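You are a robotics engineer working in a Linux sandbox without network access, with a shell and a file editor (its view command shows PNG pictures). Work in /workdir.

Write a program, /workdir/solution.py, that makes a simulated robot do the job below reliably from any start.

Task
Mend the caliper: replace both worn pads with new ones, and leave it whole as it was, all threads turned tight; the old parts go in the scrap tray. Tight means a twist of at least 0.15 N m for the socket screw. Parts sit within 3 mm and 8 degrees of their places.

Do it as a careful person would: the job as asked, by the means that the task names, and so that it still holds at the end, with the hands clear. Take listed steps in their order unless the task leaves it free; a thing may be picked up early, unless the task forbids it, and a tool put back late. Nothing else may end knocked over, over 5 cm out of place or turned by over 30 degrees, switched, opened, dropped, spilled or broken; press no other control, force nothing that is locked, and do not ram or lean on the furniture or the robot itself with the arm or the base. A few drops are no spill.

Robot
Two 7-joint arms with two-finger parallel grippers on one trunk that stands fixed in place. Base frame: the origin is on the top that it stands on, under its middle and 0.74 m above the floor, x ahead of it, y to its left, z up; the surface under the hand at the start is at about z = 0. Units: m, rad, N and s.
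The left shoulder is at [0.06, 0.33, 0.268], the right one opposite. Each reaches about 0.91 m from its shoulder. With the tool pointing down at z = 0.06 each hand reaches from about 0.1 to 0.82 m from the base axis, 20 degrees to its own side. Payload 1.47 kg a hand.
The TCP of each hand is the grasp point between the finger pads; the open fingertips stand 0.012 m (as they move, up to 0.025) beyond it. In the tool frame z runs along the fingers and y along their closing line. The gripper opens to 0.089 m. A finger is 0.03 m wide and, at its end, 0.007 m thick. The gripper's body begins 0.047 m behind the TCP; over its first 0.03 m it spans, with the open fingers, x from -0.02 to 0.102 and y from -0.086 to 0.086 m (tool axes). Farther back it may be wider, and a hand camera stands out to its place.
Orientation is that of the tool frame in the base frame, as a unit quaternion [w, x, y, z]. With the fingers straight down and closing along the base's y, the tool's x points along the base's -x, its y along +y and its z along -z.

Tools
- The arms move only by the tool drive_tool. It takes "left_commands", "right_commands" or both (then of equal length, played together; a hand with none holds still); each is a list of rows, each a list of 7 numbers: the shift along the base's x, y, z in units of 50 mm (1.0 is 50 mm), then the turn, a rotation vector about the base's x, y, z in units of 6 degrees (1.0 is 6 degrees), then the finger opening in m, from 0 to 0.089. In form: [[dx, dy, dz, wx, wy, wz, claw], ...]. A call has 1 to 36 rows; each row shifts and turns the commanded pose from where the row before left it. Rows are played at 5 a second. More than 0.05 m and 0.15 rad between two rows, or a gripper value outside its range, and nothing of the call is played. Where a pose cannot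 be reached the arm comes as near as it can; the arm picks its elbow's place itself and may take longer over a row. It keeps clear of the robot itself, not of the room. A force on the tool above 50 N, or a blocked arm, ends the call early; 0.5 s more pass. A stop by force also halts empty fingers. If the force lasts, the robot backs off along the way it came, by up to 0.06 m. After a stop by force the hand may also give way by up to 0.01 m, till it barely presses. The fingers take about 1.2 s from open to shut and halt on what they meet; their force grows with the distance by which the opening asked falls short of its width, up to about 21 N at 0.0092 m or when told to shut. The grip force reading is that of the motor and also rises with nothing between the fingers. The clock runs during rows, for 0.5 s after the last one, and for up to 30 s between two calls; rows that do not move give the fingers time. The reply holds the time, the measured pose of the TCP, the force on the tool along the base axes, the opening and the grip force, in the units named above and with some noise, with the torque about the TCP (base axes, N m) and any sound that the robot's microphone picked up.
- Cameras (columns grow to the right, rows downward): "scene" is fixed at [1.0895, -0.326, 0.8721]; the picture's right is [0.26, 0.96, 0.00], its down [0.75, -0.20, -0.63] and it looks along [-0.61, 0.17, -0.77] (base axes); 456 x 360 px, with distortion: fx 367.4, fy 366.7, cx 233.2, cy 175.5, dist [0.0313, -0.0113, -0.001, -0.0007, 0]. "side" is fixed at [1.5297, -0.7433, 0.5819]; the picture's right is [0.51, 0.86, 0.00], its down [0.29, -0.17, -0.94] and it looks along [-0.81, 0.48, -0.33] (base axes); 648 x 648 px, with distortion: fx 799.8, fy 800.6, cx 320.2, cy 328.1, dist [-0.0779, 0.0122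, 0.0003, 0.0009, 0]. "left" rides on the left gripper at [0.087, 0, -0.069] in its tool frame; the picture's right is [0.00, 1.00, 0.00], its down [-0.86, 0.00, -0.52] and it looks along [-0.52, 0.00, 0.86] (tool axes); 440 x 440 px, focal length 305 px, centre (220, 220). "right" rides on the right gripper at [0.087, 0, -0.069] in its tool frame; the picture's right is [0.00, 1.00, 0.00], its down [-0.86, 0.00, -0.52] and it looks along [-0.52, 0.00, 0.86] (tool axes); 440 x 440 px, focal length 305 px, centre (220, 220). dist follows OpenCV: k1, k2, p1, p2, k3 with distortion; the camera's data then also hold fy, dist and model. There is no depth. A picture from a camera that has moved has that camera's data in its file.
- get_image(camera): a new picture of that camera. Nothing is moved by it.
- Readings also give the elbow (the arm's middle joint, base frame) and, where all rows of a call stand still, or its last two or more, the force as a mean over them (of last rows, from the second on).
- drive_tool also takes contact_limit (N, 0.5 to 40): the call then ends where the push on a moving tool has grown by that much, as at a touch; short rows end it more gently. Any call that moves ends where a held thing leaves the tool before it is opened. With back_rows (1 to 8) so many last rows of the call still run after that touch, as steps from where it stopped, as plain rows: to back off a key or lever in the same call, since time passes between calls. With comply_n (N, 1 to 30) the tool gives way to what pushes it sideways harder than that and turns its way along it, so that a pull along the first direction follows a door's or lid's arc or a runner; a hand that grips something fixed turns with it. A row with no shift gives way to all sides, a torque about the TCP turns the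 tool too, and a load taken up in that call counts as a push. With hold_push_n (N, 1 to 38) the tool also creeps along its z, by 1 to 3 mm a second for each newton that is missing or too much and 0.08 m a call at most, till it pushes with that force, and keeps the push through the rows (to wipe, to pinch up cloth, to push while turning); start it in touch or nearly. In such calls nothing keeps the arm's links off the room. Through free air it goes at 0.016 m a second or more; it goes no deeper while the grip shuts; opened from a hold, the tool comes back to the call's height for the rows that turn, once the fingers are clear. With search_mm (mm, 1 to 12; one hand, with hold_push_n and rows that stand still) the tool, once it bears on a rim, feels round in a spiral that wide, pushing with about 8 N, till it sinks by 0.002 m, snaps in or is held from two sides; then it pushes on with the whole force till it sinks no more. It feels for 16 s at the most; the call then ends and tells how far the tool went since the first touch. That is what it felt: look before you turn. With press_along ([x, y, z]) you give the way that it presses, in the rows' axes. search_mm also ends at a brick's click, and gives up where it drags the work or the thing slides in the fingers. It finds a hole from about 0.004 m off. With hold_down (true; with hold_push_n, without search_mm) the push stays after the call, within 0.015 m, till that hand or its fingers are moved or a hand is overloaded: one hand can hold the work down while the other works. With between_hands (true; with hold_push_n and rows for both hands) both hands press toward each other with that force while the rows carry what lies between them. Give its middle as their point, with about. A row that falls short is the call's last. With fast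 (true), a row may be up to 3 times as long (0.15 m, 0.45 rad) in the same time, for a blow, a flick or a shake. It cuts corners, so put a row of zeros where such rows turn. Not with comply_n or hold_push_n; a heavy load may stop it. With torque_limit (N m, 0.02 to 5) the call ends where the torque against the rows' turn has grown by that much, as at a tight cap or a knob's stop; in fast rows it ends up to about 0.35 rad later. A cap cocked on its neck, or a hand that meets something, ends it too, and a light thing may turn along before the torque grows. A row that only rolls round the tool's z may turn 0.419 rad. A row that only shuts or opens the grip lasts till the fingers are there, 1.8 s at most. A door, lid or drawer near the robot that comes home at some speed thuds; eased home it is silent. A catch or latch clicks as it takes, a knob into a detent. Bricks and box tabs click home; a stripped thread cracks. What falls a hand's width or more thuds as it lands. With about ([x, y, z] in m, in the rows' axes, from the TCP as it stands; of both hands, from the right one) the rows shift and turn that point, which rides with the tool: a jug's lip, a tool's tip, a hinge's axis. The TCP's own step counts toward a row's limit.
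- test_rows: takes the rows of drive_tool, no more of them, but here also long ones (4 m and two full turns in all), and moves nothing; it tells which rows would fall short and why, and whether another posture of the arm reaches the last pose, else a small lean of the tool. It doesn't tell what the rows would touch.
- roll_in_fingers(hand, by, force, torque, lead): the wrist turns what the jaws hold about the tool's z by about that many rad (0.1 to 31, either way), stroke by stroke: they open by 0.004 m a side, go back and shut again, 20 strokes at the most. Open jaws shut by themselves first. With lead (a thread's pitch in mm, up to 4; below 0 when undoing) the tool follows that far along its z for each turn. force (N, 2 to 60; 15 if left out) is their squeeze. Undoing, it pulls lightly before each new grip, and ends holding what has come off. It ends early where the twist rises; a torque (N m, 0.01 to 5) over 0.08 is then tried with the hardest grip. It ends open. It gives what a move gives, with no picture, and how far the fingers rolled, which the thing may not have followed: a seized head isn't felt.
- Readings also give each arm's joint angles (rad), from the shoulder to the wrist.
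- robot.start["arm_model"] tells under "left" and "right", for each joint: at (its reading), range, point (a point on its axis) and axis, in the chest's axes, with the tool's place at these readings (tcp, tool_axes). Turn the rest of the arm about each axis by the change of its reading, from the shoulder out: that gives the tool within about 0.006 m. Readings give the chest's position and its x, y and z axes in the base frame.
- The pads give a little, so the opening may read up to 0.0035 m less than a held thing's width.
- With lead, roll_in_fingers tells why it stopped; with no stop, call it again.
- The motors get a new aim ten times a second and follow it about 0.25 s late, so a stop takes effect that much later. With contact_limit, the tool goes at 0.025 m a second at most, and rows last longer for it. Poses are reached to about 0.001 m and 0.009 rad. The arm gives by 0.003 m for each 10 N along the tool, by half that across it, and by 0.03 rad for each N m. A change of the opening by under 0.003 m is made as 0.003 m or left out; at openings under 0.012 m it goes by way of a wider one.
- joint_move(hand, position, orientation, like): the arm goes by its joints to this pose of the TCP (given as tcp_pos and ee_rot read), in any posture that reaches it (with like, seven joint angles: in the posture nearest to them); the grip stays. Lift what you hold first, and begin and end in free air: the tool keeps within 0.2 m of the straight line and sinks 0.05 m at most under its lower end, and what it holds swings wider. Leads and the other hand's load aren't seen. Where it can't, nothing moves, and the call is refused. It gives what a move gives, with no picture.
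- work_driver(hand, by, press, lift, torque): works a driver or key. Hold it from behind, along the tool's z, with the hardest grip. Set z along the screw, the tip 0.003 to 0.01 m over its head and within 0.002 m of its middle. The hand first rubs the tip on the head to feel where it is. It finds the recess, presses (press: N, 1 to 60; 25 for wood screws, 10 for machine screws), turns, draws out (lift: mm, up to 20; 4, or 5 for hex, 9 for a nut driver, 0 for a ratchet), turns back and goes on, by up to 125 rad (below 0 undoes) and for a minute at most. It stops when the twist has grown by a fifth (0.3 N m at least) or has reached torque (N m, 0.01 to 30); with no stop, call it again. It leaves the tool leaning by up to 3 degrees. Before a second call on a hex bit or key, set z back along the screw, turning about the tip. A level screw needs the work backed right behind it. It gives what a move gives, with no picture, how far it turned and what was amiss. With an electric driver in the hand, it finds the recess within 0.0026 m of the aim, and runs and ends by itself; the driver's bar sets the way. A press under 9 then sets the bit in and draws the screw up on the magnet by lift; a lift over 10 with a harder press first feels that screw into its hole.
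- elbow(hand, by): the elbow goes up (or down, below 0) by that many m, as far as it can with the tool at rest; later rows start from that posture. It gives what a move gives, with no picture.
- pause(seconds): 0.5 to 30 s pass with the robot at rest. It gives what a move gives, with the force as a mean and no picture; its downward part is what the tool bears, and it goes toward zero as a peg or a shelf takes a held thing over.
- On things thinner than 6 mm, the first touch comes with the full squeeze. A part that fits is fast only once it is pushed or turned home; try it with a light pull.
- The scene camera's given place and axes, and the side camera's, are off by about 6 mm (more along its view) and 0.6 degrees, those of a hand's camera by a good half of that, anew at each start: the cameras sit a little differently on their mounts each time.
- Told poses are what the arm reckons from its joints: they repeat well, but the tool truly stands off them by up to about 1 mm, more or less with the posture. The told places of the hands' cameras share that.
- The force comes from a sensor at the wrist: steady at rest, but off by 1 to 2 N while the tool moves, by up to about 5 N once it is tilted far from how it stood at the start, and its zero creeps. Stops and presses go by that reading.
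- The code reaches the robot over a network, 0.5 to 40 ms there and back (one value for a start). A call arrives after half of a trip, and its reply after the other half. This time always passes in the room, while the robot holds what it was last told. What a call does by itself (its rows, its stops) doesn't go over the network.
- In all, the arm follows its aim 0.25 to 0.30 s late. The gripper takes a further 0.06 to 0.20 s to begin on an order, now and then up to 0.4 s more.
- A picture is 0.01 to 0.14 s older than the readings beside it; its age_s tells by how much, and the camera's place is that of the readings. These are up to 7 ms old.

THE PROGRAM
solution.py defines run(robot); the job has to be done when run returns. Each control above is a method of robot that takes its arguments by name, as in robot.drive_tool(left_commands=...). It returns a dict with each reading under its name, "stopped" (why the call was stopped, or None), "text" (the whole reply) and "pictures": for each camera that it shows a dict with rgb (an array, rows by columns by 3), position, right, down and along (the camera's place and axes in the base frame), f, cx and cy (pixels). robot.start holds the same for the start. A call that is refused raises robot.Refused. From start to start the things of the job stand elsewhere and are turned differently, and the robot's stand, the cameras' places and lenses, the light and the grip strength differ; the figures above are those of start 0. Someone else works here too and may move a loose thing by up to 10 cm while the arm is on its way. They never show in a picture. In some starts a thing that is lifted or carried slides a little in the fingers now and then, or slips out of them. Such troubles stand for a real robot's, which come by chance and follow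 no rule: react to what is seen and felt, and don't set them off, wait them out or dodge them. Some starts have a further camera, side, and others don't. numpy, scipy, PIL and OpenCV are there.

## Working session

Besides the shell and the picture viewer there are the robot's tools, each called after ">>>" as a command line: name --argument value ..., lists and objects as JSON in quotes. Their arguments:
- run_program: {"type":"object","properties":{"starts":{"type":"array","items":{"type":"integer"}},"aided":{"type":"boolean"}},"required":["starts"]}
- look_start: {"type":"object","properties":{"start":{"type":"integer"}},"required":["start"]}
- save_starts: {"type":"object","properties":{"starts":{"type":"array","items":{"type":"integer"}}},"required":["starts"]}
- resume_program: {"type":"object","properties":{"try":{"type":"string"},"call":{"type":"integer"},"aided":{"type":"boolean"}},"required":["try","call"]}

Start 0 reads:
t: 0.0
left_tcp_pos: [0.3177, 0.0425, 0.399]
left_ee_rot: [0.0, 0.0, 1.0, 0.0]
left_wrist_force: [0.1, -0.2, 0.2]
left_moment: [0.03, 0.02, 0.0]
left_opening: 0.0887
left_finger_force: 0.1
left_joint angles: [0.735, -0.284, 0.086, 1.841, 0.024, 1.583, -2.325]
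left_elbow: [0.0329, 0.348, 0.564]
right_tcp_pos: [0.3673, -0.2815, 0.3227]
right_ee_rot: [0.0, 0.0, 1.0, 0.0]
right_wrist_force: [0.0, 0.0, -0.1]
right_moment: [-0.01, 0.0, 0.0]
right_opening: 0.0887
right_finger_force: 0.1
right_joint angles: [1.066, -0.764, -0.618, 2.267, -0.414, 1.541, -2.536]
right_elbow: [0.004, -0.4947, 0.5091]
chest position: [-0.0001, -0.0001, 0.268]
chest axes: [[1.0, 0.0004, 0.0], [-0.0004, 1.0, 0.0], [0.0, 0.0, 1.0]]
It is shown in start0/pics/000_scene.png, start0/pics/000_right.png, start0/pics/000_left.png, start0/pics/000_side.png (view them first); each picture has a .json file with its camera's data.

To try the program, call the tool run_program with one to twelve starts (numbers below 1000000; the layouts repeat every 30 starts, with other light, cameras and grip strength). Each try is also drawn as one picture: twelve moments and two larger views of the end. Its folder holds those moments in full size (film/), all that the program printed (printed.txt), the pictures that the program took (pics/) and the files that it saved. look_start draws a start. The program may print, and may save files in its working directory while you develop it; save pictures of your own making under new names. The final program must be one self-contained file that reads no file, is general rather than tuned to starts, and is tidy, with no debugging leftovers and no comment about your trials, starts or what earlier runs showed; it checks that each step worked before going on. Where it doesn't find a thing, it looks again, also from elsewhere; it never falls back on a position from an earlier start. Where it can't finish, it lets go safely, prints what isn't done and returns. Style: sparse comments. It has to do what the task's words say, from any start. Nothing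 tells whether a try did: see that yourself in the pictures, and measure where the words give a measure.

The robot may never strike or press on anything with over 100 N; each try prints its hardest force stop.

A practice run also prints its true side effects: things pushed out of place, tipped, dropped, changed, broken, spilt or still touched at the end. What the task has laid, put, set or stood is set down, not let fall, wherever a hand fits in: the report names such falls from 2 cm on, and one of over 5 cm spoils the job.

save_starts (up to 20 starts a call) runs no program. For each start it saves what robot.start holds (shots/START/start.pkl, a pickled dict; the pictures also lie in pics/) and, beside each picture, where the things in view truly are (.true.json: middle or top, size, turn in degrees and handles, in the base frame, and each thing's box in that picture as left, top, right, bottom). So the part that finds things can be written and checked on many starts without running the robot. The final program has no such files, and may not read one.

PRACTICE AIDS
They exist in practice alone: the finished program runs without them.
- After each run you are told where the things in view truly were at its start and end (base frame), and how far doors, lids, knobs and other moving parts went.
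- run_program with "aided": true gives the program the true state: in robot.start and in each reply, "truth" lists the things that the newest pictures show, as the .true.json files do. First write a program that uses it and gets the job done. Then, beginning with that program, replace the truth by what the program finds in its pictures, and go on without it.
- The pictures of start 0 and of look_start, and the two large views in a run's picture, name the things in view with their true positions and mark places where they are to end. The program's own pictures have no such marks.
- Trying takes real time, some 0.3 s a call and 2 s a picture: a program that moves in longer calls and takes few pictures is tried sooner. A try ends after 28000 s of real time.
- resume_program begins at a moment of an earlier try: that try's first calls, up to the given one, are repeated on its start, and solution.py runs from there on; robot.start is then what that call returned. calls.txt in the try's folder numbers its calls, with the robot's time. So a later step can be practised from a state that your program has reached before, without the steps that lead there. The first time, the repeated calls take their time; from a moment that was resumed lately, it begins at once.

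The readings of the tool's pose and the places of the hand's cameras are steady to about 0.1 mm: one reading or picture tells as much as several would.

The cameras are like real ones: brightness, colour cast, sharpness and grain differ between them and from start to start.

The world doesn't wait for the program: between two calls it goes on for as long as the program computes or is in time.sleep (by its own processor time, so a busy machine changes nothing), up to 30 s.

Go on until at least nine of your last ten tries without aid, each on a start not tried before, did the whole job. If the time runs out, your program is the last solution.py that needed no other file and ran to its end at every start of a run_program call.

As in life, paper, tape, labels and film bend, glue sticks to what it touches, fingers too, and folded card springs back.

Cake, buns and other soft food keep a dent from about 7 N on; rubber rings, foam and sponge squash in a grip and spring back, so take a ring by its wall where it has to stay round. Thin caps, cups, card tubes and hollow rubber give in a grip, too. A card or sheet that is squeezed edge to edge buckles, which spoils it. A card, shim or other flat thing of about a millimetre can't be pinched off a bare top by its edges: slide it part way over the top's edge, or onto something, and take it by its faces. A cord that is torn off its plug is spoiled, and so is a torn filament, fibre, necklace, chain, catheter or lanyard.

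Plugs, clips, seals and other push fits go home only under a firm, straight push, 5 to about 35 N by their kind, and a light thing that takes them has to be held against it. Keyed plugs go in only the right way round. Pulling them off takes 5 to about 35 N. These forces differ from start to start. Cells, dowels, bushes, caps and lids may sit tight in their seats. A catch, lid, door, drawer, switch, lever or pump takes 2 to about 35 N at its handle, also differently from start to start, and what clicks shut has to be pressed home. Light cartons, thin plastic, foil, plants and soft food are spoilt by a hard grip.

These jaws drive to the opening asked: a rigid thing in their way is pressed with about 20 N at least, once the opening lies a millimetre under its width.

```bash
cd /workdir; ls -laR . | head -50; for f in start0/pics/*.json; do echo $f; cat $f; echo; done; nproc; python3 --version
```

```text
.:
total 16
drwxr-xr-x  4 agent agent 4096 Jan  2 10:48 .
drwxr-xr-x 22 root  root  4096 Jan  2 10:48 ..
drwxr-xr-x  2 agent agent 4096 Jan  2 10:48 pics
drwxr-xr-x  3 agent agent 4096 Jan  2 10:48 start0

./pics:
total 8
drwxr-xr-x 2 agent agent 4096 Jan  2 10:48 .
drwxr-xr-x 4 agent agent 4096 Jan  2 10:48 ..

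./start0:
total 12
drwxr-xr-x 3 agent agent 4096 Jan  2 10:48 .
drwxr-xr-x 4 agent agent 4096 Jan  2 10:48 ..
drwxr-xr-x 2 agent agent 4096 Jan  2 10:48 pics

./start0/pics:
total 1460
drwxr-xr-x 2 agent agent   4096 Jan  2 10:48 .
drwxr-xr-x 3 agent agent   4096 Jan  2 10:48 ..
-rw-r--r-- 1 agent agent    197 Jan  1  1970 000_left.json
-rw-r--r-- 1 agent agent 299089 Jan  1  1970 000_left.png
-rw-r--r-- 1 agent agent    197 Jan  1  1970 000_right.json
-rw-r--r-- 1 agent agent 277037 Jan  1  1970 000_right.png
-rw-r--r-- 1 agent agent    276 Jan  1  1970 000_scene.json
-rw-r--r-- 1 agent agent 239403 Jan  1  1970 000_scene.png
-rw-r--r-- 1 agent agent    275 Jan  1  1970 000_side.json
-rw-r--r-- 1 agent agent 646128 Jan  1  1970 000_side.png
start0/pics/000_left.json
{"position": [0.2294, 0.0429, 0.4679], "right": [-0.0005, 1.0, -0.0005], "down": [0.8553, 0.0007, 0.5182], "along": [0.5182, -0.0002, -0.8553], "f": 304.6, "cx": 220.0, "cy": 220.0, "age_s": 0.025}
start0/pics/000_right.json
{"position": [0.2792, -0.2819, 0.3917], "right": [0.0004, 1.0, -0.0003], "down": [0.8551, -0.0002, 0.5186], "along": [0.5186, -0.0004, -0.8551], "f": 304.6, "cx": 220.0, "cy": 220.0, "age_s": 0.05}
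start0/pics/000_scene.json
{"position": [1.0895, -0.326, 0.8721], "right": [0.2642, 0.9645, 0.0], "down": [0.7458, -0.2043, -0.6341], "along": [-0.6116, 0.1675, -0.7733], "f": 367.4, "cx": 233.2, "cy": 175.5, "fy": 366.7, "dist": [0.0313, -0.0113, -0.001, -0.0007, 0], "model": "radial", "age_s": 0.024}
start0/pics/000_side.json
{"position": [1.5297, -0.7433, 0.5819], "right": [0.5063, 0.8624, 0.0], "down": [0.2861, -0.168, -0.9433], "along": [-0.8135, 0.4776, -0.3318], "f": 799.8, "cx": 320.2, "cy": 328.1, "fy": 800.6, "dist": [-0.0779, 0.0122, 0.0003, 0.0009, 0], "model": "radial", "age_s": 0.036}
2
Python 3.13.15
```

View /workdir/start0/pics/000_scene.png

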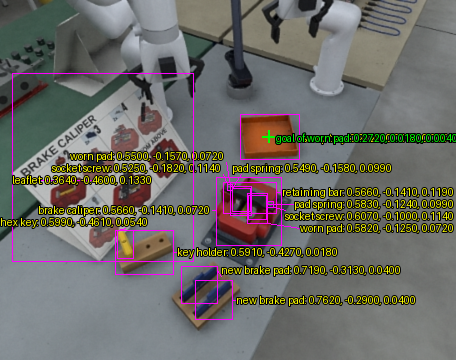

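View /workdir/start0/pics/000_right.png

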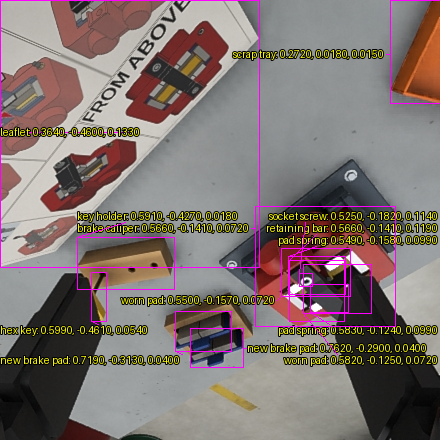

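View /workdir/start0/pics/000_left.png

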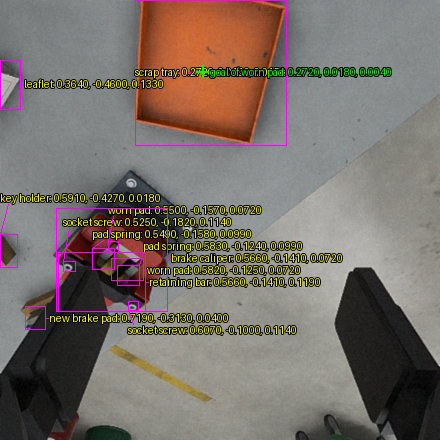

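View /workdir/start0/pics/000_side.png

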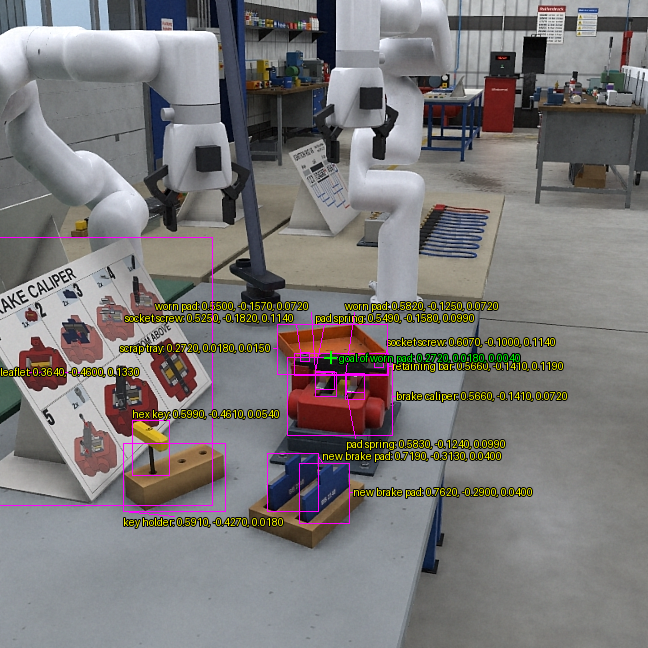

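>>> save_starts --starts '[0,1,2,3,4,5,6,7,8,9,10,11,12,13,14,15,16,17,18,19]'

```text
shots/0: start.pkl, pics/000_scene.true.json, pics/000_right.true.json, pics/000_left.true.json, pics/000_side.true.json
shots/1: start.pkl, pics/000_scene.true.json, pics/000_right.true.json, pics/000_left.true.json, pics/000_side.true.json
shots/2: start.pkl, pics/000_scene.true.json, pics/000_right.true.json, pics/000_left.true.json, pics/000_side.true.json
shots/3: start.pkl, pics/000_scene.true.json, pics/000_right.true.json, pics/000_left.true.json, pics/000_side.true.json
shots/4: start.pkl, pics/000_scene.true.json, pics/000_right.true.json, pics/000_left.true.json, pics/000_side.true.json
shots/5: start.pkl, pics/000_scene.true.json, pics/000_right.true.json, pics/000_left.true.json, pics/000_side.true.json
shots/6: start.pkl, pics/000_scene.true.json, pics/000_right.true.json, pics/000_left.true.json, pics/000_side.true.json
shots/7: start.pkl, pics/000_scene.true.json, pics/000_right.true.json, pics/000_left.true.json, pics/000_side.true.json
shots/8: start.pkl, pics/000_scene.true.json, pics/000_right.true.json, pics/000_left.true.json, pics/000_side.true.json
shots/9: start.pkl, pics/000_scene.true.json, pics/000_right.true.json, pics/000_left.true.json, pics/000_side.true.json
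shots/10: start.pkl, pics/000_scene.true.json, pics/000_right.true.json, pics/000_left.true.json, pics/000_side.true.json
shots/11: start.pkl, pics/000_scene.true.json, pics/000_right.true.json, pics/000_left.true.json, pics/000_side.true.json
shots/12: start.pkl, pics/000_scene.true.json, pics/000_right.true.json, pics/000_left.true.json, pics/000_side.true.json
shots/13: start.pkl, pics/000_scene.true.json, pics/000_right.true.json, pics/000_left.true.json, pics/000_side.true.json
shots/14: start.pkl, pics/000_scene.true.json, pics/000_right.true.json, pics/000_left.true.json, pics/000_side.true.json
shots/15: start.pkl, pics/000_scene.true.json, pics/000_right.true.json, pics/000_left.true.json, pics/000_side.true.json
shots/16: start.pkl, pics/000_scene.true.json, pics/000_right.true.json, pics/000_left.true.json, pics/000_side.true.json
shots/17: start.pkl, pics/000_scene.true.json, pics/000_right.true.json, pics/000_left.true.json, pics/000_side.true.json
shots/18: start.pkl, pics/000_scene.true.json, pics/000_right.true.json, pics/000_left.true.json, pics/000_side.true.json
shots/19: start.pkl, pics/000_scene.true.json, pics/000_right.true.json, pics/000_left.true.json, pics/000_side.true.json
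```

>>> save_starts --starts '[20,21,22,23,24,25,26,27,28,29]'

```text
shots/20: start.pkl, pics/000_scene.true.json, pics/000_right.true.json, pics/000_left.true.json, pics/000_side.true.json
shots/21: start.pkl, pics/000_scene.true.json, pics/000_right.true.json, pics/000_left.true.json, pics/000_side.true.json
shots/22: start.pkl, pics/000_scene.true.json, pics/000_right.true.json, pics/000_left.true.json, pics/000_side.true.json
shots/23: start.pkl, pics/000_scene.true.json, pics/000_right.true.json, pics/000_left.true.json, pics/000_side.true.json
shots/24: start.pkl, pics/000_scene.true.json, pics/000_right.true.json, pics/000_left.true.json, pics/000_side.true.json
shots/25: start.pkl, pics/000_scene.true.json, pics/000_right.true.json, pics/000_left.true.json, pics/000_side.true.json
shots/26: start.pkl, pics/000_scene.true.json, pics/000_right.true.json, pics/000_left.true.json, pics/000_side.true.json
shots/27: start.pkl, pics/000_scene.true.json, pics/000_right.true.json, pics/000_left.true.json, pics/000_side.true.json
shots/28: start.pkl, pics/000_scene.true.json, pics/000_right.true.json, pics/000_left.true.json, pics/000_side.true.json
shots/29: start.pkl, pics/000_scene.true.json, pics/000_right.true.json, pics/000_left.true.json, pics/000_side.true.json
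```

```bash
cd /workdir; ls -R shots/0; cat shots/0/pics/000_scene.true.json; echo; python3 -c "
import pickle
d=pickle.load(open('shots/0/start.pkl','rb'))
for k,v in d.items():
    if k=='pictures':
        for c,p in v.items(): print(c,{a:(b if a!='rgb' else b.shape) for a,b in p.items()})
    else: print(k,v)
"; pip list 2>/dev/null
```

```text
shots/0:
pics
start.pkl

shots/0/pics:
000_left.json
000_left.png
000_left.true.json
000_right.json
000_right.png
000_right.true.json
000_scene.json
000_scene.png
000_scene.true.json
000_side.json
000_side.png
000_side.true.json
{"time_s": 0.0, "things": [{"name": "new brake pad", "centre": [0.762, -0.29, 0.04], "size": [0.104, 0.016, 0.068], "yaw": 118.0, "tilt": 4, "foot_top_z": [0.005, 0.074], "box": [195, 280, 232, 319]}, {"name": "pad spring", "centre": [0.583, -0.124, 0.099], "size": [0.08, 0.013, 0.018], "yaw": 135.0, "tilt": 1, "foot_top_z": [0.09, 0.108], "box": [248, 195, 266, 219]}, {"name": "new brake pad", "centre": [0.719, -0.313, 0.04], "size": [0.104, 0.016, 0.068], "yaw": 118.0, "tilt": 4, "foot_top_z": [0.005, 0.074], "box": [181, 266, 217, 303]}, {"name": "pad spring", "centre": [0.549, -0.158, 0.099], "size": [0.08, 0.013, 0.018], "yaw": 135.0, "tilt": 1, "foot_top_z": [0.09, 0.108], "box": [232, 188, 250, 211]}, {"name": "retaining bar", "centre": [0.566, -0.141, 0.119], "size": [0.024, 0.142, 0.02], "yaw": 135.0, "tilt": 0, "foot_top_z": [0.109, 0.129], "box": [223, 182, 276, 213]}, {"name": "socket screw", "centre": [0.607, -0.1, 0.114], "size": [0.013, 0.013, 0.028], "yaw": 135.0, "tilt": 0, "foot_top_z": [0.1, 0.128], "box": [267, 201, 273, 207]}, {"name": "socket screw", "centre": [0.525, -0.182, 0.114], "size": [0.013, 0.013, 0.028], "yaw": 135.0, "tilt": 0, "foot_top_z": [0.1, 0.128], "box": [227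, 184, 232, 190]}, {"name": "worn pad", "centre": [0.582, -0.125, 0.072], "size": [0.104, 0.01, 0.068], "yaw": 135.0, "tilt": 1, "foot_top_z": [0.038, 0.106], "box": [247, 193, 267, 223]}, {"name": "worn pad", "centre": [0.55, -0.157, 0.072], "size": [0.104, 0.01, 0.068], "yaw": -45.0, "tilt": 1, "foot_top_z": [0.038, 0.106], "box": [230, 186, 251, 215]}, {"name": "scrap tray", "top": [0.272, 0.018, 0.004], "size": [0.158, 0.158], "yaw": 169.0}, {"name": "leaflet", "centre": [0.364, -0.46, 0.133], "size": [0.42, 0.193, 0.265], "yaw": 134.0, "tilt": 0, "foot_top_z": [0.0, 0.265], "box": [12, 73, 193, 261]}, {"name": "brake caliper", "centre": [0.566, -0.141, 0.072], "size": [0.164, 0.152, 0.084], "yaw": 135.0, "tilt": 0, "foot_top_z": [0.03, 0.115], "box": [216, 177, 281, 245]}, {"name": "hex key", "centre": [0.599, -0.461, 0.054], "size": [0.07, 0.018, 0.095], "yaw": -167.0, "tilt": 0, "foot_top_z": [0.006, 0.101], "box": [117, 230, 133, 258]}, {"name": "scrap tray", "centre": [0.272, 0.018, 0.015], "size": [0.17, 0.17, 0.03], "yaw": 169.0, "tilt": 0, "foot_top_z": [0.0, 0.03], "box": [240, 114, 299, 159]}, {"name": "key holder", "centre": [0.591, -0.427, 0.018], "size": [0.132, 0.05, 0.036], "yaw": 103.0, "tilt": 0, "foot_top_z": [0.0, 0.036], "box": [115, 230, 173, 274]}]}
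stopped None
text t: 0.0
left_tcp_pos: [0.3177, 0.0425, 0.399]
left_ee_rot: [0.0, 0.0, 1.0, 0.0]
left_wrist_force: [0.1, -0.2, 0.2]
left_moment: [0.03, 0.02, 0.0]
left_opening: 0.0887
left_finger_force: 0.1
left_joint angles: [0.735, -0.284, 0.086, 1.841, 0.024, 1.583, -2.325]
left_elbow: [0.0329, 0.348, 0.564]
right_tcp_pos: [0.3673, -0.2815, 0.3227]
right_ee_rot: [0.0, 0.0, 1.0, 0.0]
right_wrist_force: [0.0, 0.0, -0.1]
right_moment: [-0.01, 0.0, 0.0]
right_opening: 0.0887
right_finger_force: 0.1
right_joint angles: [1.066, -0.764, -0.618, 2.267, -0.414, 1.541, -2.536]
right_elbow: [0.004, -0.4947, 0.5091]
chest position: [-0.0001, -0.0001, 0.268]
chest axes: [[1.0, 0.0004, 0.0], [-0.0004, 1.0, 0.0], [0.0, 0.0, 1.0]]
t 0.0
left_tcp_pos [0.3177, 0.0425, 0.399]
left_ee_rot [0.0, 0.0, 1.0, 0.0]
left_wrist_force [0.1, -0.2, 0.2]
left_moment [0.03, 0.02, 0.0]
left_opening 0.0887
left_finger_force 0.1
left_joint angles [0.735, -0.284, 0.086, 1.841, 0.024, 1.583, -2.325]
left_elbow [0.0329, 0.348, 0.564]
right_tcp_pos [0.3673, -0.2815, 0.3227]
right_ee_rot [0.0, 0.0, 1.0, 0.0]
right_wrist_force [0.0, 0.0, -0.1]
right_moment [-0.01, 0.0, 0.0]
right_opening 0.0887
right_finger_force 0.1
right_joint angles [1.066, -0.764, -0.618, 2.267, -0.414, 1.541, -2.536]
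right_elbow [0.004, -0.4947, 0.5091]
chest position [-0.0001, -0.0001, 0.268]
chest axes [[1.0, 0.0004, 0.0], [-0.0004, 1.0, 0.0], [0.0, 0.0, 1.0]]
scene {'position': array([ 1.0895, -0.326 ,  0.8721]), 'right': array([0.2642, 0.9645, 0.    ]), 'down': array([ 0.7458, -0.2043, -0.6341]), 'along': array([-0.6116,  0.1675, -0.7733]), 'f': 367.4, 'cx': 233.2, 'cy': 175.5, 'fy': 366.7, 'dist': array([ 0.0313, -0.0113, -0.001 , -0.0007,  0.    ]), 'model': 'radial', 'age_s': 0.024, 'rgb': (360, 456, 3)}
right {'position': array([ 0.2792, -0.2819,  0.3917]), 'right': array([ 4.e-04,  1.e+00, -3.e-04]), 'down': array([ 8.551e-01, -2.000e-04,  5.186e-01]), 'along': array([ 5.186e-01, -4.000e-04, -8.551e-01]), 'f': 304.6, 'cx': 220.0, 'cy': 220.0, 'age_s': 0.05, 'rgb': (440, 440, 3)}
left {'position': array([0.2294, 0.0429, 0.4679]), 'right': array([-5.e-04,  1.e+00, -5.e-04]), 'down': array([8.553e-01, 7.000e-04, 5.182e-01]), 'along': array([ 5.182e-01, -2.000e-04, -8.553e-01]), 'f': 304.6, 'cx': 220.0, 'cy': 220.0, 'age_s': 0.025, 'rgb': (440, 440, 3)}
side {'position': array([ 1.5297, -0.7433,  0.5819]), 'right': array([0.5063, 0.8624, 0.    ]), 'down': array([ 0.2861, -0.168 , -0.9433]), 'along': array([-0.8135,  0.4776, -0.3318]), 'f': 799.8, 'cx': 320.2, 'cy': 328.1, 'fy': 800.6, 'dist': array([-0.0779,  0.0122,  0.0003,  0.0009,  0.    ]), 'model': 'radial', 'age_s': 0.036, 'rgb': (648, 648, 3)}
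arm_model {'left': {'at': [0.73409, -0.28431, 0.08622, 1.8415, 0.02409, 1.58354, -2.3246], 'range': [[-3.05433, 3.05433], [-2.02458, 2.05949], [-3.05433, 3.05433], [-0.05236, 3.15905], [-3.05433, 3.05433], [-1.65806, 3.10669], [-3.05433, 3.05433]], 'point': [[0.06, 0.33, 0.0], [0.06, 0.33, 0.0], [-0.001, 0.385, 0.2813], [0.0332, 0.3481, 0.2959], [0.2655, 0.0977, 0.3777], [0.2655, 0.0977, 0.3777], [0.3175, 0.0423, 0.2807]], 'axis': [[0.0, 0.0, -1.0], [0.6699, 0.7425, 0.0], [0.2082, -0.1879, -0.9599], [0.7288, 0.6843, 0.0242], [-0.6842, 0.7292, -0.0126], [0.7292, 0.6843, 0.0], [0.0001, -0.0001, 1.0]], 'slides': [False, False, False, False, False, False, False], 'tcp': [0.3175, 0.0424, 0.1309], 'tool_axes': [[-1.0, 0.0001, 0.0001], [0.0001, 1.0, 0.0001], [-0.0001, 0.0001, -1.0]]}, 'right': {'at': [1.06622, -0.76463, -0.61854, 2.26701, -0.41312, 1.54025, -2.53579], 'range': [[-3.05433, 3.05433], [-2.02458, 2.05949], [-3.05433, 3.05433], [-0.05236, 3.15905], [-3.05433, 3.05433], [-1.65806, 3.10669], [-3.05433, 3.05433]], 'point': [[0.06, -0.33, 0.0], [0.06, -0.33, 0.0], [-0.038, -0.5076, 0.2115], [0.0035, -0.4952, 0.2411], [0.3046, -0.3249, 0.3017], [0.3046, -0.3249, 0.3017], [0.3671, -0.2817, 0.2048]], 'axis': [[0.0, 0.0, 1.0], [-0.8754, 0.4834, 0.0], [-0.3346, -0.606, 0.7217], [-0.511, 0.7601, 0.4014], [0.8221, 0.5685, -0.0301], [-0.5688, 0.8225, 0.0001], [0.0003, 0.0003, -1.0]], 'slides': [False, False, False, False, False, False, False], 'tcp': [0.3671, -0.2816, 0.055], 'tool_axes': [[-1.0, 0.0008, -0.0003], [0.0008, 1.0, 0.0003], [0.0003, 0.0003, -1.0]]}}
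```

```bash
cd /workdir; python3 -c "
import scipy, numpy, cv2, PIL; print(scipy.__version__, numpy.__version__, cv2.__version__, PIL.__version__)
try:
    import matplotlib; print('mpl')
except Exception as e: print(e)
"; free -g; cat > summ.py <<'E'
import json,pickle,glob
for s in range(30):
    d=pickle.load(open(f'shots/{s}/start.pkl','rb'))
    th={}
    for f in sorted(glob.glob(f'shots/{s}/pics/*.true.json')):
        for t in json.load(open(f))['things']:
            if 'centre' in t: th[(t['name'],tuple(t['centre']))]=t
    print('==',s,list(d['pictures']),d['left_tcp_pos'],d['right_tcp_pos'],d['left_ee_rot'],d['right_ee_rot'],d['chest position'], d['arm_model']['left']['point'][0], d['pictures']['scene']['position'])
    for k in sorted(th):
        t=th[k]; print('   ',t['name'],t['centre'],t['size'],t['yaw'],t['tilt'],t['foot_top_z'])
E
python3 summ.py | head -150
```

```text
1.16.1 2.3.5 4.12.0 12.3.0
No module named 'matplotlib'
               total        used        free      shared  buff/cache   available
Mem:               3           0           3           0           0           3
Swap:              0           0           0
== 0 ['scene', 'right', 'left', 'side'] [0.3177, 0.0425, 0.399] [0.3673, -0.2815, 0.3227] [0.0, 0.0, 1.0, 0.0] [0.0, 0.0, 1.0, 0.0] [-0.0001, -0.0001, 0.268] [0.06, 0.33, 0.0] [ 1.0895 -0.326   0.8721]
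    brake caliper [0.566, -0.141, 0.072] [0.164, 0.152, 0.084] 135.0 0 [0.03, 0.115]
    hex key [0.599, -0.461, 0.054] [0.07, 0.018, 0.095] -167.0 0 [0.006, 0.101]
    key holder [0.591, -0.427, 0.018] [0.132, 0.05, 0.036] 103.0 0 [0.0, 0.036]
    leaflet [0.364, -0.46, 0.133] [0.42, 0.193, 0.265] 134.0 0 [0.0, 0.265]
    new brake pad [0.719, -0.313, 0.04] [0.104, 0.016, 0.068] 118.0 4 [0.005, 0.074]
    new brake pad [0.762, -0.29, 0.04] [0.104, 0.016, 0.068] 118.0 4 [0.005, 0.074]
    pad spring [0.549, -0.158, 0.099] [0.08, 0.013, 0.018] 135.0 1 [0.09, 0.108]
    pad spring [0.583, -0.124, 0.099] [0.08, 0.013, 0.018] 135.0 1 [0.09, 0.108]
    retaining bar [0.566, -0.141, 0.119] [0.024, 0.142, 0.02] 135.0 0 [0.109, 0.129]
    scrap tray [0.272, 0.018, 0.015] [0.17, 0.17, 0.03] 169.0 0 [0.0, 0.03]
    socket screw [0.525, -0.182, 0.114] [0.013, 0.013, 0.028] 135.0 0 [0.1, 0.128]
    socket screw [0.607, -0.1, 0.114] [0.013, 0.013, 0.028] 135.0 0 [0.1, 0.128]
    worn pad [0.55, -0.157, 0.072] [0.104, 0.01, 0.068] -45.0 1 [0.038, 0.106]
    worn pad [0.582, -0.125, 0.072] [0.104, 0.01, 0.068] 135.0 1 [0.038, 0.106]
== 1 ['scene', 'right', 'left', 'side'] [0.3874, -0.0565, 0.3225] [0.0686, -0.7302, 0.352] [0.0, 0.0, 1.0, 0.0] [0.001, 0.0, 1.0, 0.001] [-0.0003, -0.0001, 0.268] [0.06, 0.33, 0.0] [ 0.4159 -1.2715  0.7137]
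    hex key [0.183, -0.07, 0.054] [0.07, 0.018, 0.095] 65.0 0 [0.006, 0.101]
    key holder [0.215, -0.085, 0.018] [0.132, 0.05, 0.036] -25.0 0 [0.0, 0.036]
    leaflet [0.455, -0.269, 0.133] [0.42, 0.193, 0.265] -44.0 0 [0.0, 0.265]
    new brake pad [0.142, -0.235, 0.04] [0.104, 0.016, 0.068] -45.0 4 [0.005, 0.074]
    new brake pad [0.176, -0.2, 0.04] [0.104, 0.016, 0.068] -45.0 4 [0.005, 0.074]
    pad holder [0.158, -0.219, 0.013] [0.132, 0.096, 0.026] -45.0 0 [0.0, 0.026]
    pad spring [0.266, -0.441, 0.099] [0.08, 0.013, 0.018] -45.0 1 [0.09, 0.108]
    pad spring [0.3, -0.407, 0.099] [0.08, 0.013, 0.018] -45.0 1 [0.09, 0.108]
    retaining bar [0.283, -0.424, 0.119] [0.024, 0.142, 0.02] -45.0 0 [0.109, 0.129]
    socket screw [0.242, -0.465, 0.114] [0.013, 0.013, 0.028] -45.0 0 [0.1, 0.128]
    socket screw [0.324, -0.383, 0.114] [0.013, 0.013, 0.028] -45.0 0 [0.1, 0.128]
    worn pad [0.267, -0.44, 0.072] [0.104, 0.01, 0.068] -45.0 1 [0.038, 0.106]
    worn pad [0.299, -0.408, 0.072] [0.104, 0.01, 0.068] 135.0 1 [0.038, 0.106]
== 2 ['scene', 'right', 'left', 'side'] [0.0675, 0.7305, 0.3805] [0.3186, 0.0351, 0.3907] [0.001, -0.001, 1.0, 0.0] [0.0, 0.0, 1.0, 0.0] [0.0001, 0.0, 0.2679] [0.06, 0.33, 0.0] [0.6923 0.8995 0.8337]
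    leaflet [0.529, 0.097, 0.133] [0.42, 0.193, 0.265] -141.0 0 [0.0, 0.265]
    new brake pad [0.408, 0.648, 0.04] [0.104, 0.016, 0.068] -164.0 4 [0.005, 0.074]
    new brake pad [0.421, 0.601, 0.04] [0.104, 0.016, 0.068] -164.0 4 [0.005, 0.074]
    pad spring [0.266, 0.441, 0.099] [0.08, 0.013, 0.018] -135.0 1 [0.09, 0.108]
    pad spring [0.3, 0.407, 0.099] [0.08, 0.013, 0.018] -135.0 1 [0.09, 0.108]
    retaining bar [0.283, 0.424, 0.119] [0.024, 0.142, 0.02] -135.0 0 [0.109, 0.129]
    scrap tray [0.152, 0.072, 0.015] [0.17, 0.17, 0.03] -144.0 0 [0.0, 0.03]
    socket screw [0.242, 0.465, 0.114] [0.013, 0.013, 0.028] -135.0 0 [0.1, 0.128]
    socket screw [0.324, 0.383, 0.114] [0.013, 0.013, 0.028] -135.0 0 [0.1, 0.128]
    worn pad [0.267, 0.44, 0.072] [0.104, 0.01, 0.068] -135.0 1 [0.038, 0.106]
    worn pad [0.299, 0.408, 0.072] [0.104, 0.01, 0.068] 45.0 1 [0.038, 0.106]
== 3 ['scene', 'right', 'left', 'side'] [0.3195, 0.0236, 0.3988] [0.3864, -0.3465, 0.3667] [0.001, -0.001, 1.0, 0.0] [0.0, -0.002, 1.0, 0.0] [0.0001, -0.0, 0.268] [0.06, 0.33, 0.0] [ 1.8166 -0.5576  1.1522]
    brake caliper [0.566, -0.141, 0.072] [0.164, 0.152, 0.084] 135.0 0 [0.03, 0.115]
    leaflet [0.377, -0.489, 0.133] [0.42, 0.193, 0.265] 143.0 0 [0.0, 0.265]
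    new brake pad [0.719, -0.373, 0.04] [0.104, 0.016, 0.068] 145.0 4 [0.005, 0.074]
    new brake pad [0.747, -0.333, 0.04] [0.104, 0.016, 0.068] 145.0 4 [0.005, 0.074]
    pad spring [0.549, -0.158, 0.099] [0.08, 0.013, 0.018] 135.0 1 [0.09, 0.108]
    pad spring [0.583, -0.124, 0.099] [0.08, 0.013, 0.018] 135.0 1 [0.09, 0.108]
    retaining bar [0.566, -0.141, 0.119] [0.024, 0.142, 0.02] 135.0 0 [0.109, 0.129]
    scrap tray [0.273, -0.058, 0.015] [0.17, 0.17, 0.03] 137.0 0 [0.0, 0.03]
    socket screw [0.525, -0.182, 0.114] [0.013, 0.013, 0.028] 135.0 0 [0.1, 0.128]
    socket screw [0.607, -0.1, 0.114] [0.013, 0.013, 0.028] 135.0 0 [0.1, 0.128]
    worn pad [0.55, -0.157, 0.072] [0.104, 0.01, 0.068] -45.0 1 [0.038, 0.106]
    worn pad [0.582, -0.125, 0.072] [0.104, 0.01, 0.068] 135.0 1 [0.038, 0.106]
== 4 ['scene', 'right', 'left', 'side'] [0.3551, 0.297, 0.3257] [0.5156, 0.0221, 0.292] [0.0, 0.0, 1.0, 0.0] [0.003, -0.002, 1.0, -0.002] [-0.0, 0.0001, 0.2678] [0.06, 0.33, 0.0] [-0.1157 -0.2989  0.6531]
    brake caliper [0.495, 0.212, 0.072] [0.164, 0.152, 0.084] 45.0 0 [0.03, 0.115]
    hex key [0.159, 0.162, 0.054] [0.07, 0.018, 0.095] 138.0 0 [0.006, 0.101]
    key holder [0.182, 0.188, 0.018] [0.132, 0.05, 0.036] 48.0 0 [0.0, 0.036]
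    leaflet [0.302, 0.542, 0.133] [0.42, 0.193, 0.265] 26.0 0 [0.0, 0.265]
    new brake pad [0.286, -0.009, 0.04] [0.104, 0.016, 0.068] 78.0 4 [0.005, 0.074]
    new brake pad [0.334, -0.019, 0.04] [0.104, 0.016, 0.068] 78.0 4 [0.005, 0.074]
    pad holder [0.312, -0.015, 0.013] [0.132, 0.096, 0.026] 78.0 0 [0.0, 0.026]
    pad spring [0.478, 0.229, 0.099] [0.08, 0.013, 0.018] 45.0 1 [0.09, 0.108]
    pad spring [0.512, 0.195, 0.099] [0.08, 0.013, 0.018] 45.0 1 [0.09, 0.108]
    retaining bar [0.495, 0.212, 0.119] [0.024, 0.142, 0.02] 45.0 0 [0.109, 0.129]
    socket screw [0.454, 0.253, 0.114] [0.013, 0.013, 0.028] 45.0 0 [0.1, 0.128]
    socket screw [0.536, 0.171, 0.114] [0.013, 0.013, 0.028] 45.0 0 [0.1, 0.128]
    worn pad [0.479, 0.228, 0.072] [0.104, 0.01, 0.068] -135.0 1 [0.038, 0.106]
    worn pad [0.511, 0.196, 0.072] [0.104, 0.01, 0.068] 45.0 1 [0.038, 0.106]
== 5 ['scene', 'right', 'left', 'side'] [0.4624, 0.0145, 0.3753] [0.451, -0.4503, 0.3751] [0.0, 0.0, 1.0, 0.0] [0.0, 0.0, 1.0, 0.0] [-0.0, 0.0002, 0.268] [0.06, 0.33, 0.0] [ 1.1287 -0.1689  0.8338]
    brake caliper [0.566, -0.141, 0.072] [0.164, 0.152, 0.084] 135.0 0 [0.03, 0.115]
    hex key [0.754, -0.515, 0.054] [0.07, 0.018, 0.095] -128.0 0 [0.006, 0.101]
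    leaflet [0.387, -0.485, 0.133] [0.42, 0.193, 0.265] 146.0 0 [0.0, 0.265]
    new brake pad [0.695, -0.345, 0.04] [0.104, 0.016, 0.068] 147.0 4 [0.005, 0.074]
    new brake pad [0.722, -0.304, 0.04] [0.104, 0.016, 0.068] 147.0 4 [0.005, 0.074]
    pad spring [0.549, -0.158, 0.099] [0.08, 0.013, 0.018] 135.0 1 [0.09, 0.108]
    pad spring [0.583, -0.124, 0.099] [0.08, 0.013, 0.018] 135.0 1 [0.09, 0.108]
    retaining bar [0.566, -0.141, 0.119] [0.024, 0.142, 0.02] 135.0 0 [0.109, 0.129]
    scrap tray [0.25, 0.083, 0.015] [0.17, 0.17, 0.03] 106.0 0 [0.0, 0.03]
    socket screw [0.525, -0.182, 0.114] [0.013, 0.013, 0.028] 135.0 0 [0.1, 0.128]
    socket screw [0.607, -0.1, 0.114] [0.013, 0.013, 0.028] 135.0 0 [0.1, 0.128]
    worn pad [0.55, -0.157, 0.072] [0.104, 0.01, 0.068] -45.0 1 [0.038, 0.106]
    worn pad [0.582, -0.125, 0.072] [0.104, 0.01, 0.068] 135.0 1 [0.038, 0.106]
== 6 ['scene', 'right', 'left', 'side'] [0.462, 0.0223, 0.3316] [0.3579, -0.2936, 0.3335] [0.0, -0.001, 1.0, 0.0] [0.001, 0.0, 1.0, 0.001] [0.0001, 0.0001, 0.268] [0.06, 0.33, 0.0] [ 1.1564 -0.4884  0.7557]
    brake caliper [0.566, -0.141, 0.072] [0.164, 0.152, 0.084] 135.0 0 [0.03, 0.115]
    hex key [0.624, -0.41, 0.054] [0.07, 0.018, 0.095] -121.0 0 [0.006, 0.101]
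    key holder [0.593, -0.392, 0.018] [0.132, 0.05, 0.036] 149.0 0 [0.0, 0.036]
    leaflet [0.356, -0.482, 0.133] [0.42, 0.193, 0.265] 124.0 0 [0.0, 0.265]
    new brake pad [0.744, -0.289, 0.04] [0.104, 0.016, 0.068] 112.0 4 [0.005, 0.074]
    new brake pad [0.79, -0.271, 0.04] [0.104, 0.016, 0.068] 112.0 4 [0.005, 0.074]
    pad spring [0.549, -0.158, 0.099] [0.08, 0.013, 0.018] 135.0 1 [0.09, 0.108]
    pad spring [0.583, -0.124, 0.099] [0.08, 0.013, 0.018] 135.0 1 [0.09, 0.108]
    retaining bar [0.566, -0.141, 0.119] [0.024, 0.142, 0.02] 135.0 0 [0.109, 0.129]
    scrap tray [0.248, 0.002, 0.015] [0.17, 0.17, 0.03] 139.0 0 [0.0, 0.03]
    socket screw [0.525, -0.182, 0.114] [0.013, 0.013, 0.028] 135.0 0 [0.1, 0.128]
    socket screw [0.607, -0.1, 0.114] [0.013, 0.013, 0.028] 135.0 0 [0.1, 0.128]
    worn pad [0.55, -0.157, 0.072] [0.104, 0.01, 0.068] -45.0 1 [0.038, 0.106]
    worn pad [0.582, -0.125, 0.072] [0.104, 0.01, 0.068] 135.0 1 [0.038, 0.106]
== 7 ['scene', 'right', 'left', 'side'] [0.3987, 0.4731, 0.3511] [0.4623, -0.0092, 0.3668] [0.0, -0.001, 1.0, 0.0] [0.0, -0.001, 1.0, 0.0] [-0.0001, 0.0001, 0.268] [0.06, 0.33, 0.0] [1.0007 0.5902 0.85  ]
    brake caliper [0.495, 0.212, 0.072] [0.164, 0.152, 0.084] 45.0 0 [0.03, 0.115]
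    leaflet [0.31, 0.565, 0.133] [0.42, 0.193, 0.265] 59.0 0 [0.0, 0.265]
    new brake pad [0.297, 0.008, 0.04] [0.104, 0.016, 0.068] 66.0 4 [0.005, 0.074]
    new brake pad [0.341, -0.011, 0.04] [0.104, 0.016, 0.068] 66.0 4 [0.005, 0.074]
    pad holder [0.321, -0.002, 0.013] [0.132, 0.096, 0.026] 66.0 0 [0.0, 0.026]
    pad spring [0.478, 0.229, 0.099] [0.08, 0.013, 0.018] 45.0 1 [0.09, 0.108]
    pad spring [0.512, 0.195, 0.099] [0.08, 0.013, 0.018] 45.0 1 [0.09, 0.108]
    retaining bar [0.495, 0.212, 0.119] [0.024, 0.142, 0.02] 45.0 0 [0.109, 0.129]
    scrap tray [0.625, 0.466, 0.015] [0.17, 0.17, 0.03] 74.0 0 [0.0, 0.03]
    socket screw [0.454, 0.253, 0.114] [0.013, 0.013, 0.028] 45.0 0 [0.1, 0.128]
    socket screw [0.536, 0.171, 0.114] [0.013, 0.013, 0.028] 45.0 0 [0.1, 0.128]
    worn pad [0.479, 0.228, 0.072] [0.104, 0.01, 0.068] -135.0 1 [0.038, 0.106]
    worn pad [0.511, 0.196, 0.072] [0.104, 0.01, 0.068] 45.0 1 [0.038, 0.106]
== 8 ['scene', 'right', 'left', 'side'] [0.3192, 0.0272, 0.3727] [0.3706, -0.2772, 0.3292] [0.0, 0.0, 1.0, 0.0] [0.0, 0.0, 1.0, 0.0] [-0.0, 0.0001, 0.268] [0.06, 0.33, 0.0] [ 1.1569 -0.3841  0.8579]
    brake caliper [0.566, -0.141, 0.072] [0.164, 0.152, 0.084] 135.0 0 [0.03, 0.115]
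    hex key [0.637, -0.441, 0.054] [0.07, 0.018, 0.095] -123.0 0 [0.006, 0.101]
    key holder [0.608, -0.422, 0.018] [0.132, 0.05, 0.036] 147.0 0 [0.0, 0.036]
    leaflet [0.393, -0.462, 0.133] [0.42, 0.193, 0.265] 141.0 0 [0.0, 0.265]
    new brake pad [0.795, -0.382, 0.04] [0.104, 0.016, 0.068] 167.0 4 [0.005, 0.074]
    new brake pad [0.806, -0.334, 0.04] [0.104, 0.016, 0.068] 167.0 4 [0.005, 0.074]
    pad spring [0.549, -0.158, 0.099] [0.08, 0.013, 0.018] 135.0 1 [0.09, 0.108]
    pad spring [0.583, -0.124, 0.099] [0.08, 0.013, 0.018] 135.0 1 [0.09, 0.108]
    retaining bar [0.566, -0.141, 0.119] [0.024, 0.142, 0.02] 135.0 0 [0.109, 0.129]
    scrap tray [0.344, -0.03, 0.015] [0.17, 0.17, 0.03] 170.0 0 [0.0, 0.03]
    socket screw [0.525, -0.182, 0.114] [0.013, 0.013, 0.028] 135.0 0 [0.1, 0.128]
    socket screw [0.607, -0.1, 0.114] [0.013, 0.013, 0.028] 135.0 0 [0.1, 0.128]
    worn pad [0.55, -0.157, 0.072] [0.104, 0.01, 0.068] -45.0 1 [0.038, 0.106]
    worn pad [0.582, -0.125, 0.072] [0.104, 0.01, 0.068] 135.0 1 [0.038, 0.106]
== 9 ['scene', 'right', 'left', 'side'] [0.4622, 0.0143, 0.3249] [0.3152, -0.2322, 0.3894] [0.0, 0.0, 1.0, 0.0] [0.0, 0.0, 1.0, 0.0] [0.0, 0.0001, 0.268] [0.06, 0.33, 0.0] [0.3692 0.6258 0.6025]
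    brake caliper [0.566, -0.141, 0.072] [0.164, 0.152, 0.084] 135.0 0 [0.03, 0.115]
    leaflet [0.358, -0.438, 0.133] [0.42, 0.193, 0.265] 143.0 0 [0.0, 0.265]
    new brake pad [0.685, -0.338, 0.04] [0.104, 0.016, 0.068] 144.0 4 [0.005, 0.074]
    new brake pad [0.714, -0.298, 0.04] [0.104, 0.016, 0.068] 144.0 4 [0.005, 0.074]
    pad spring [0.549, -0.158, 0.099] [0.08, 0.013, 0.018] 135.0 1 [0.09, 0.108]
    pad spring [0.583, -0.124, 0.099] [0.08, 0.013, 0.018] 135.0 1 [0.09, 0.108]
    retaining bar [0.566, -0.141, 0.119] [0.024, 0.142, 0.02] 135.0 0 [0.109, 0.129]
    scrap tray [0.33, 0.045, 0.015] [0.17, 0.17, 0.03] 142.0 0 [0.0, 0.03]
    socket screw [0.525, -0.182, 0.114] [0.013, 0.013, 0.028] 135.0 0 [0.1, 0.128]
    socket screw [0.607, -0.1, 0.114] [0.013, 0.013, 0.028] 135.0 0 [0.1, 0.128]
    worn pad [0.55, -0.157, 0.072] [0.104, 0.01, 0.068] -45.0 1 [0.038, 0.106]
    worn pad [0.582, -0.125, 0.072] [0.104, 0.01, 0.068] 135.0 1 [0.038, 0.106]
== 10 ['scene', 'right', 'left', 'side'] [0.5062, 0.021, 0.3343] [0.32, -0.2259, 0.3803] [0.0, 0.0, 1.0, 0.0] [0.0, 0.0, 1.0, 0.0] [-0.0001, 0.0001, 0.2679] [0.06, 0.33, 0.0] [ 1.3821 -0.3124  1.1153]
    brake caliper [0.566, -0.141, 0.072] [0.164, 0.152, 0.084] 135.0 0 [0.03, 0.115]
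    leaflet [0.363, -0.47, 0.133] [0.42, 0.193, 0.265] 147.0 0 [0.0, 0.265]
    new brake pad [0.778, -0.343, 0.04] [0.104, 0.016, 0.068] 147.0 4 [0.005, 0.074]
    new brake pad [0.804, -0.302, 0.04] [0.104, 0.016, 0.068] 147.0 4 [0.005, 0.074]
    pad spring [0.549, -0.158, 0.099] [0.08, 0.013, 0.018] 135.0 1 [0.09, 0.108]
    pad spring [0.583, -0.124, 0.099] [0.08, 0.013, 0.018] 135.0 1 [0.09, 0.108]
    retaining bar [0.566, -0.141, 0.119] [0.024, 0.142, 0.02] 135.0 0 [0.109, 0.129]
    scrap tray [0.246, 0.06, 0.015] [0.17, 0.17, 0.03] 128.0 0 [0.0, 0.03]
    socket screw [0.525, -0.182, 0.114] [0.013, 0.013, 0.028] 135.0 0 [0.1, 0.128]Traceback (most recent call last):
  File "/workdir/summ.py", line 10, in <module>
    t=th[k]; print('   ',t['name'],t['centre'],t['size'],t['yaw'],t['tilt'],t['foot_top_z'])
             ~~~~~^^^^^^^^^^^^^^^^^^^^^^^^^^^^^^^^^^^^^^^^^^^^^^^^^^^^^^^^^^^^^^^^^^^^^^^^^^
BrokenPipeError: [Errno 32] Broken pipe
```

```bash
cd /workdir; mkdir -p v; python3 -c "
from PIL import Image
import numpy as np
for c,(w,h),n in (('scene',(456,360),12),('side',(486,486),12)):
  for part in range(3):
    ims=[Image.open(f'shots/{s}/pics/000_{c}.png').convert('RGB').resize((w,h)) for s in range(part*12,min(30,part*12+12))]
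    M=Image.new('RGB',(w*4,h*3))
    for i,im in enumerate(ims): M.paste(im,((i%4)*w,(i//4)*h))
    M.save(f'v/{c}_{part}.png')
"
```

```text
(no output)
```

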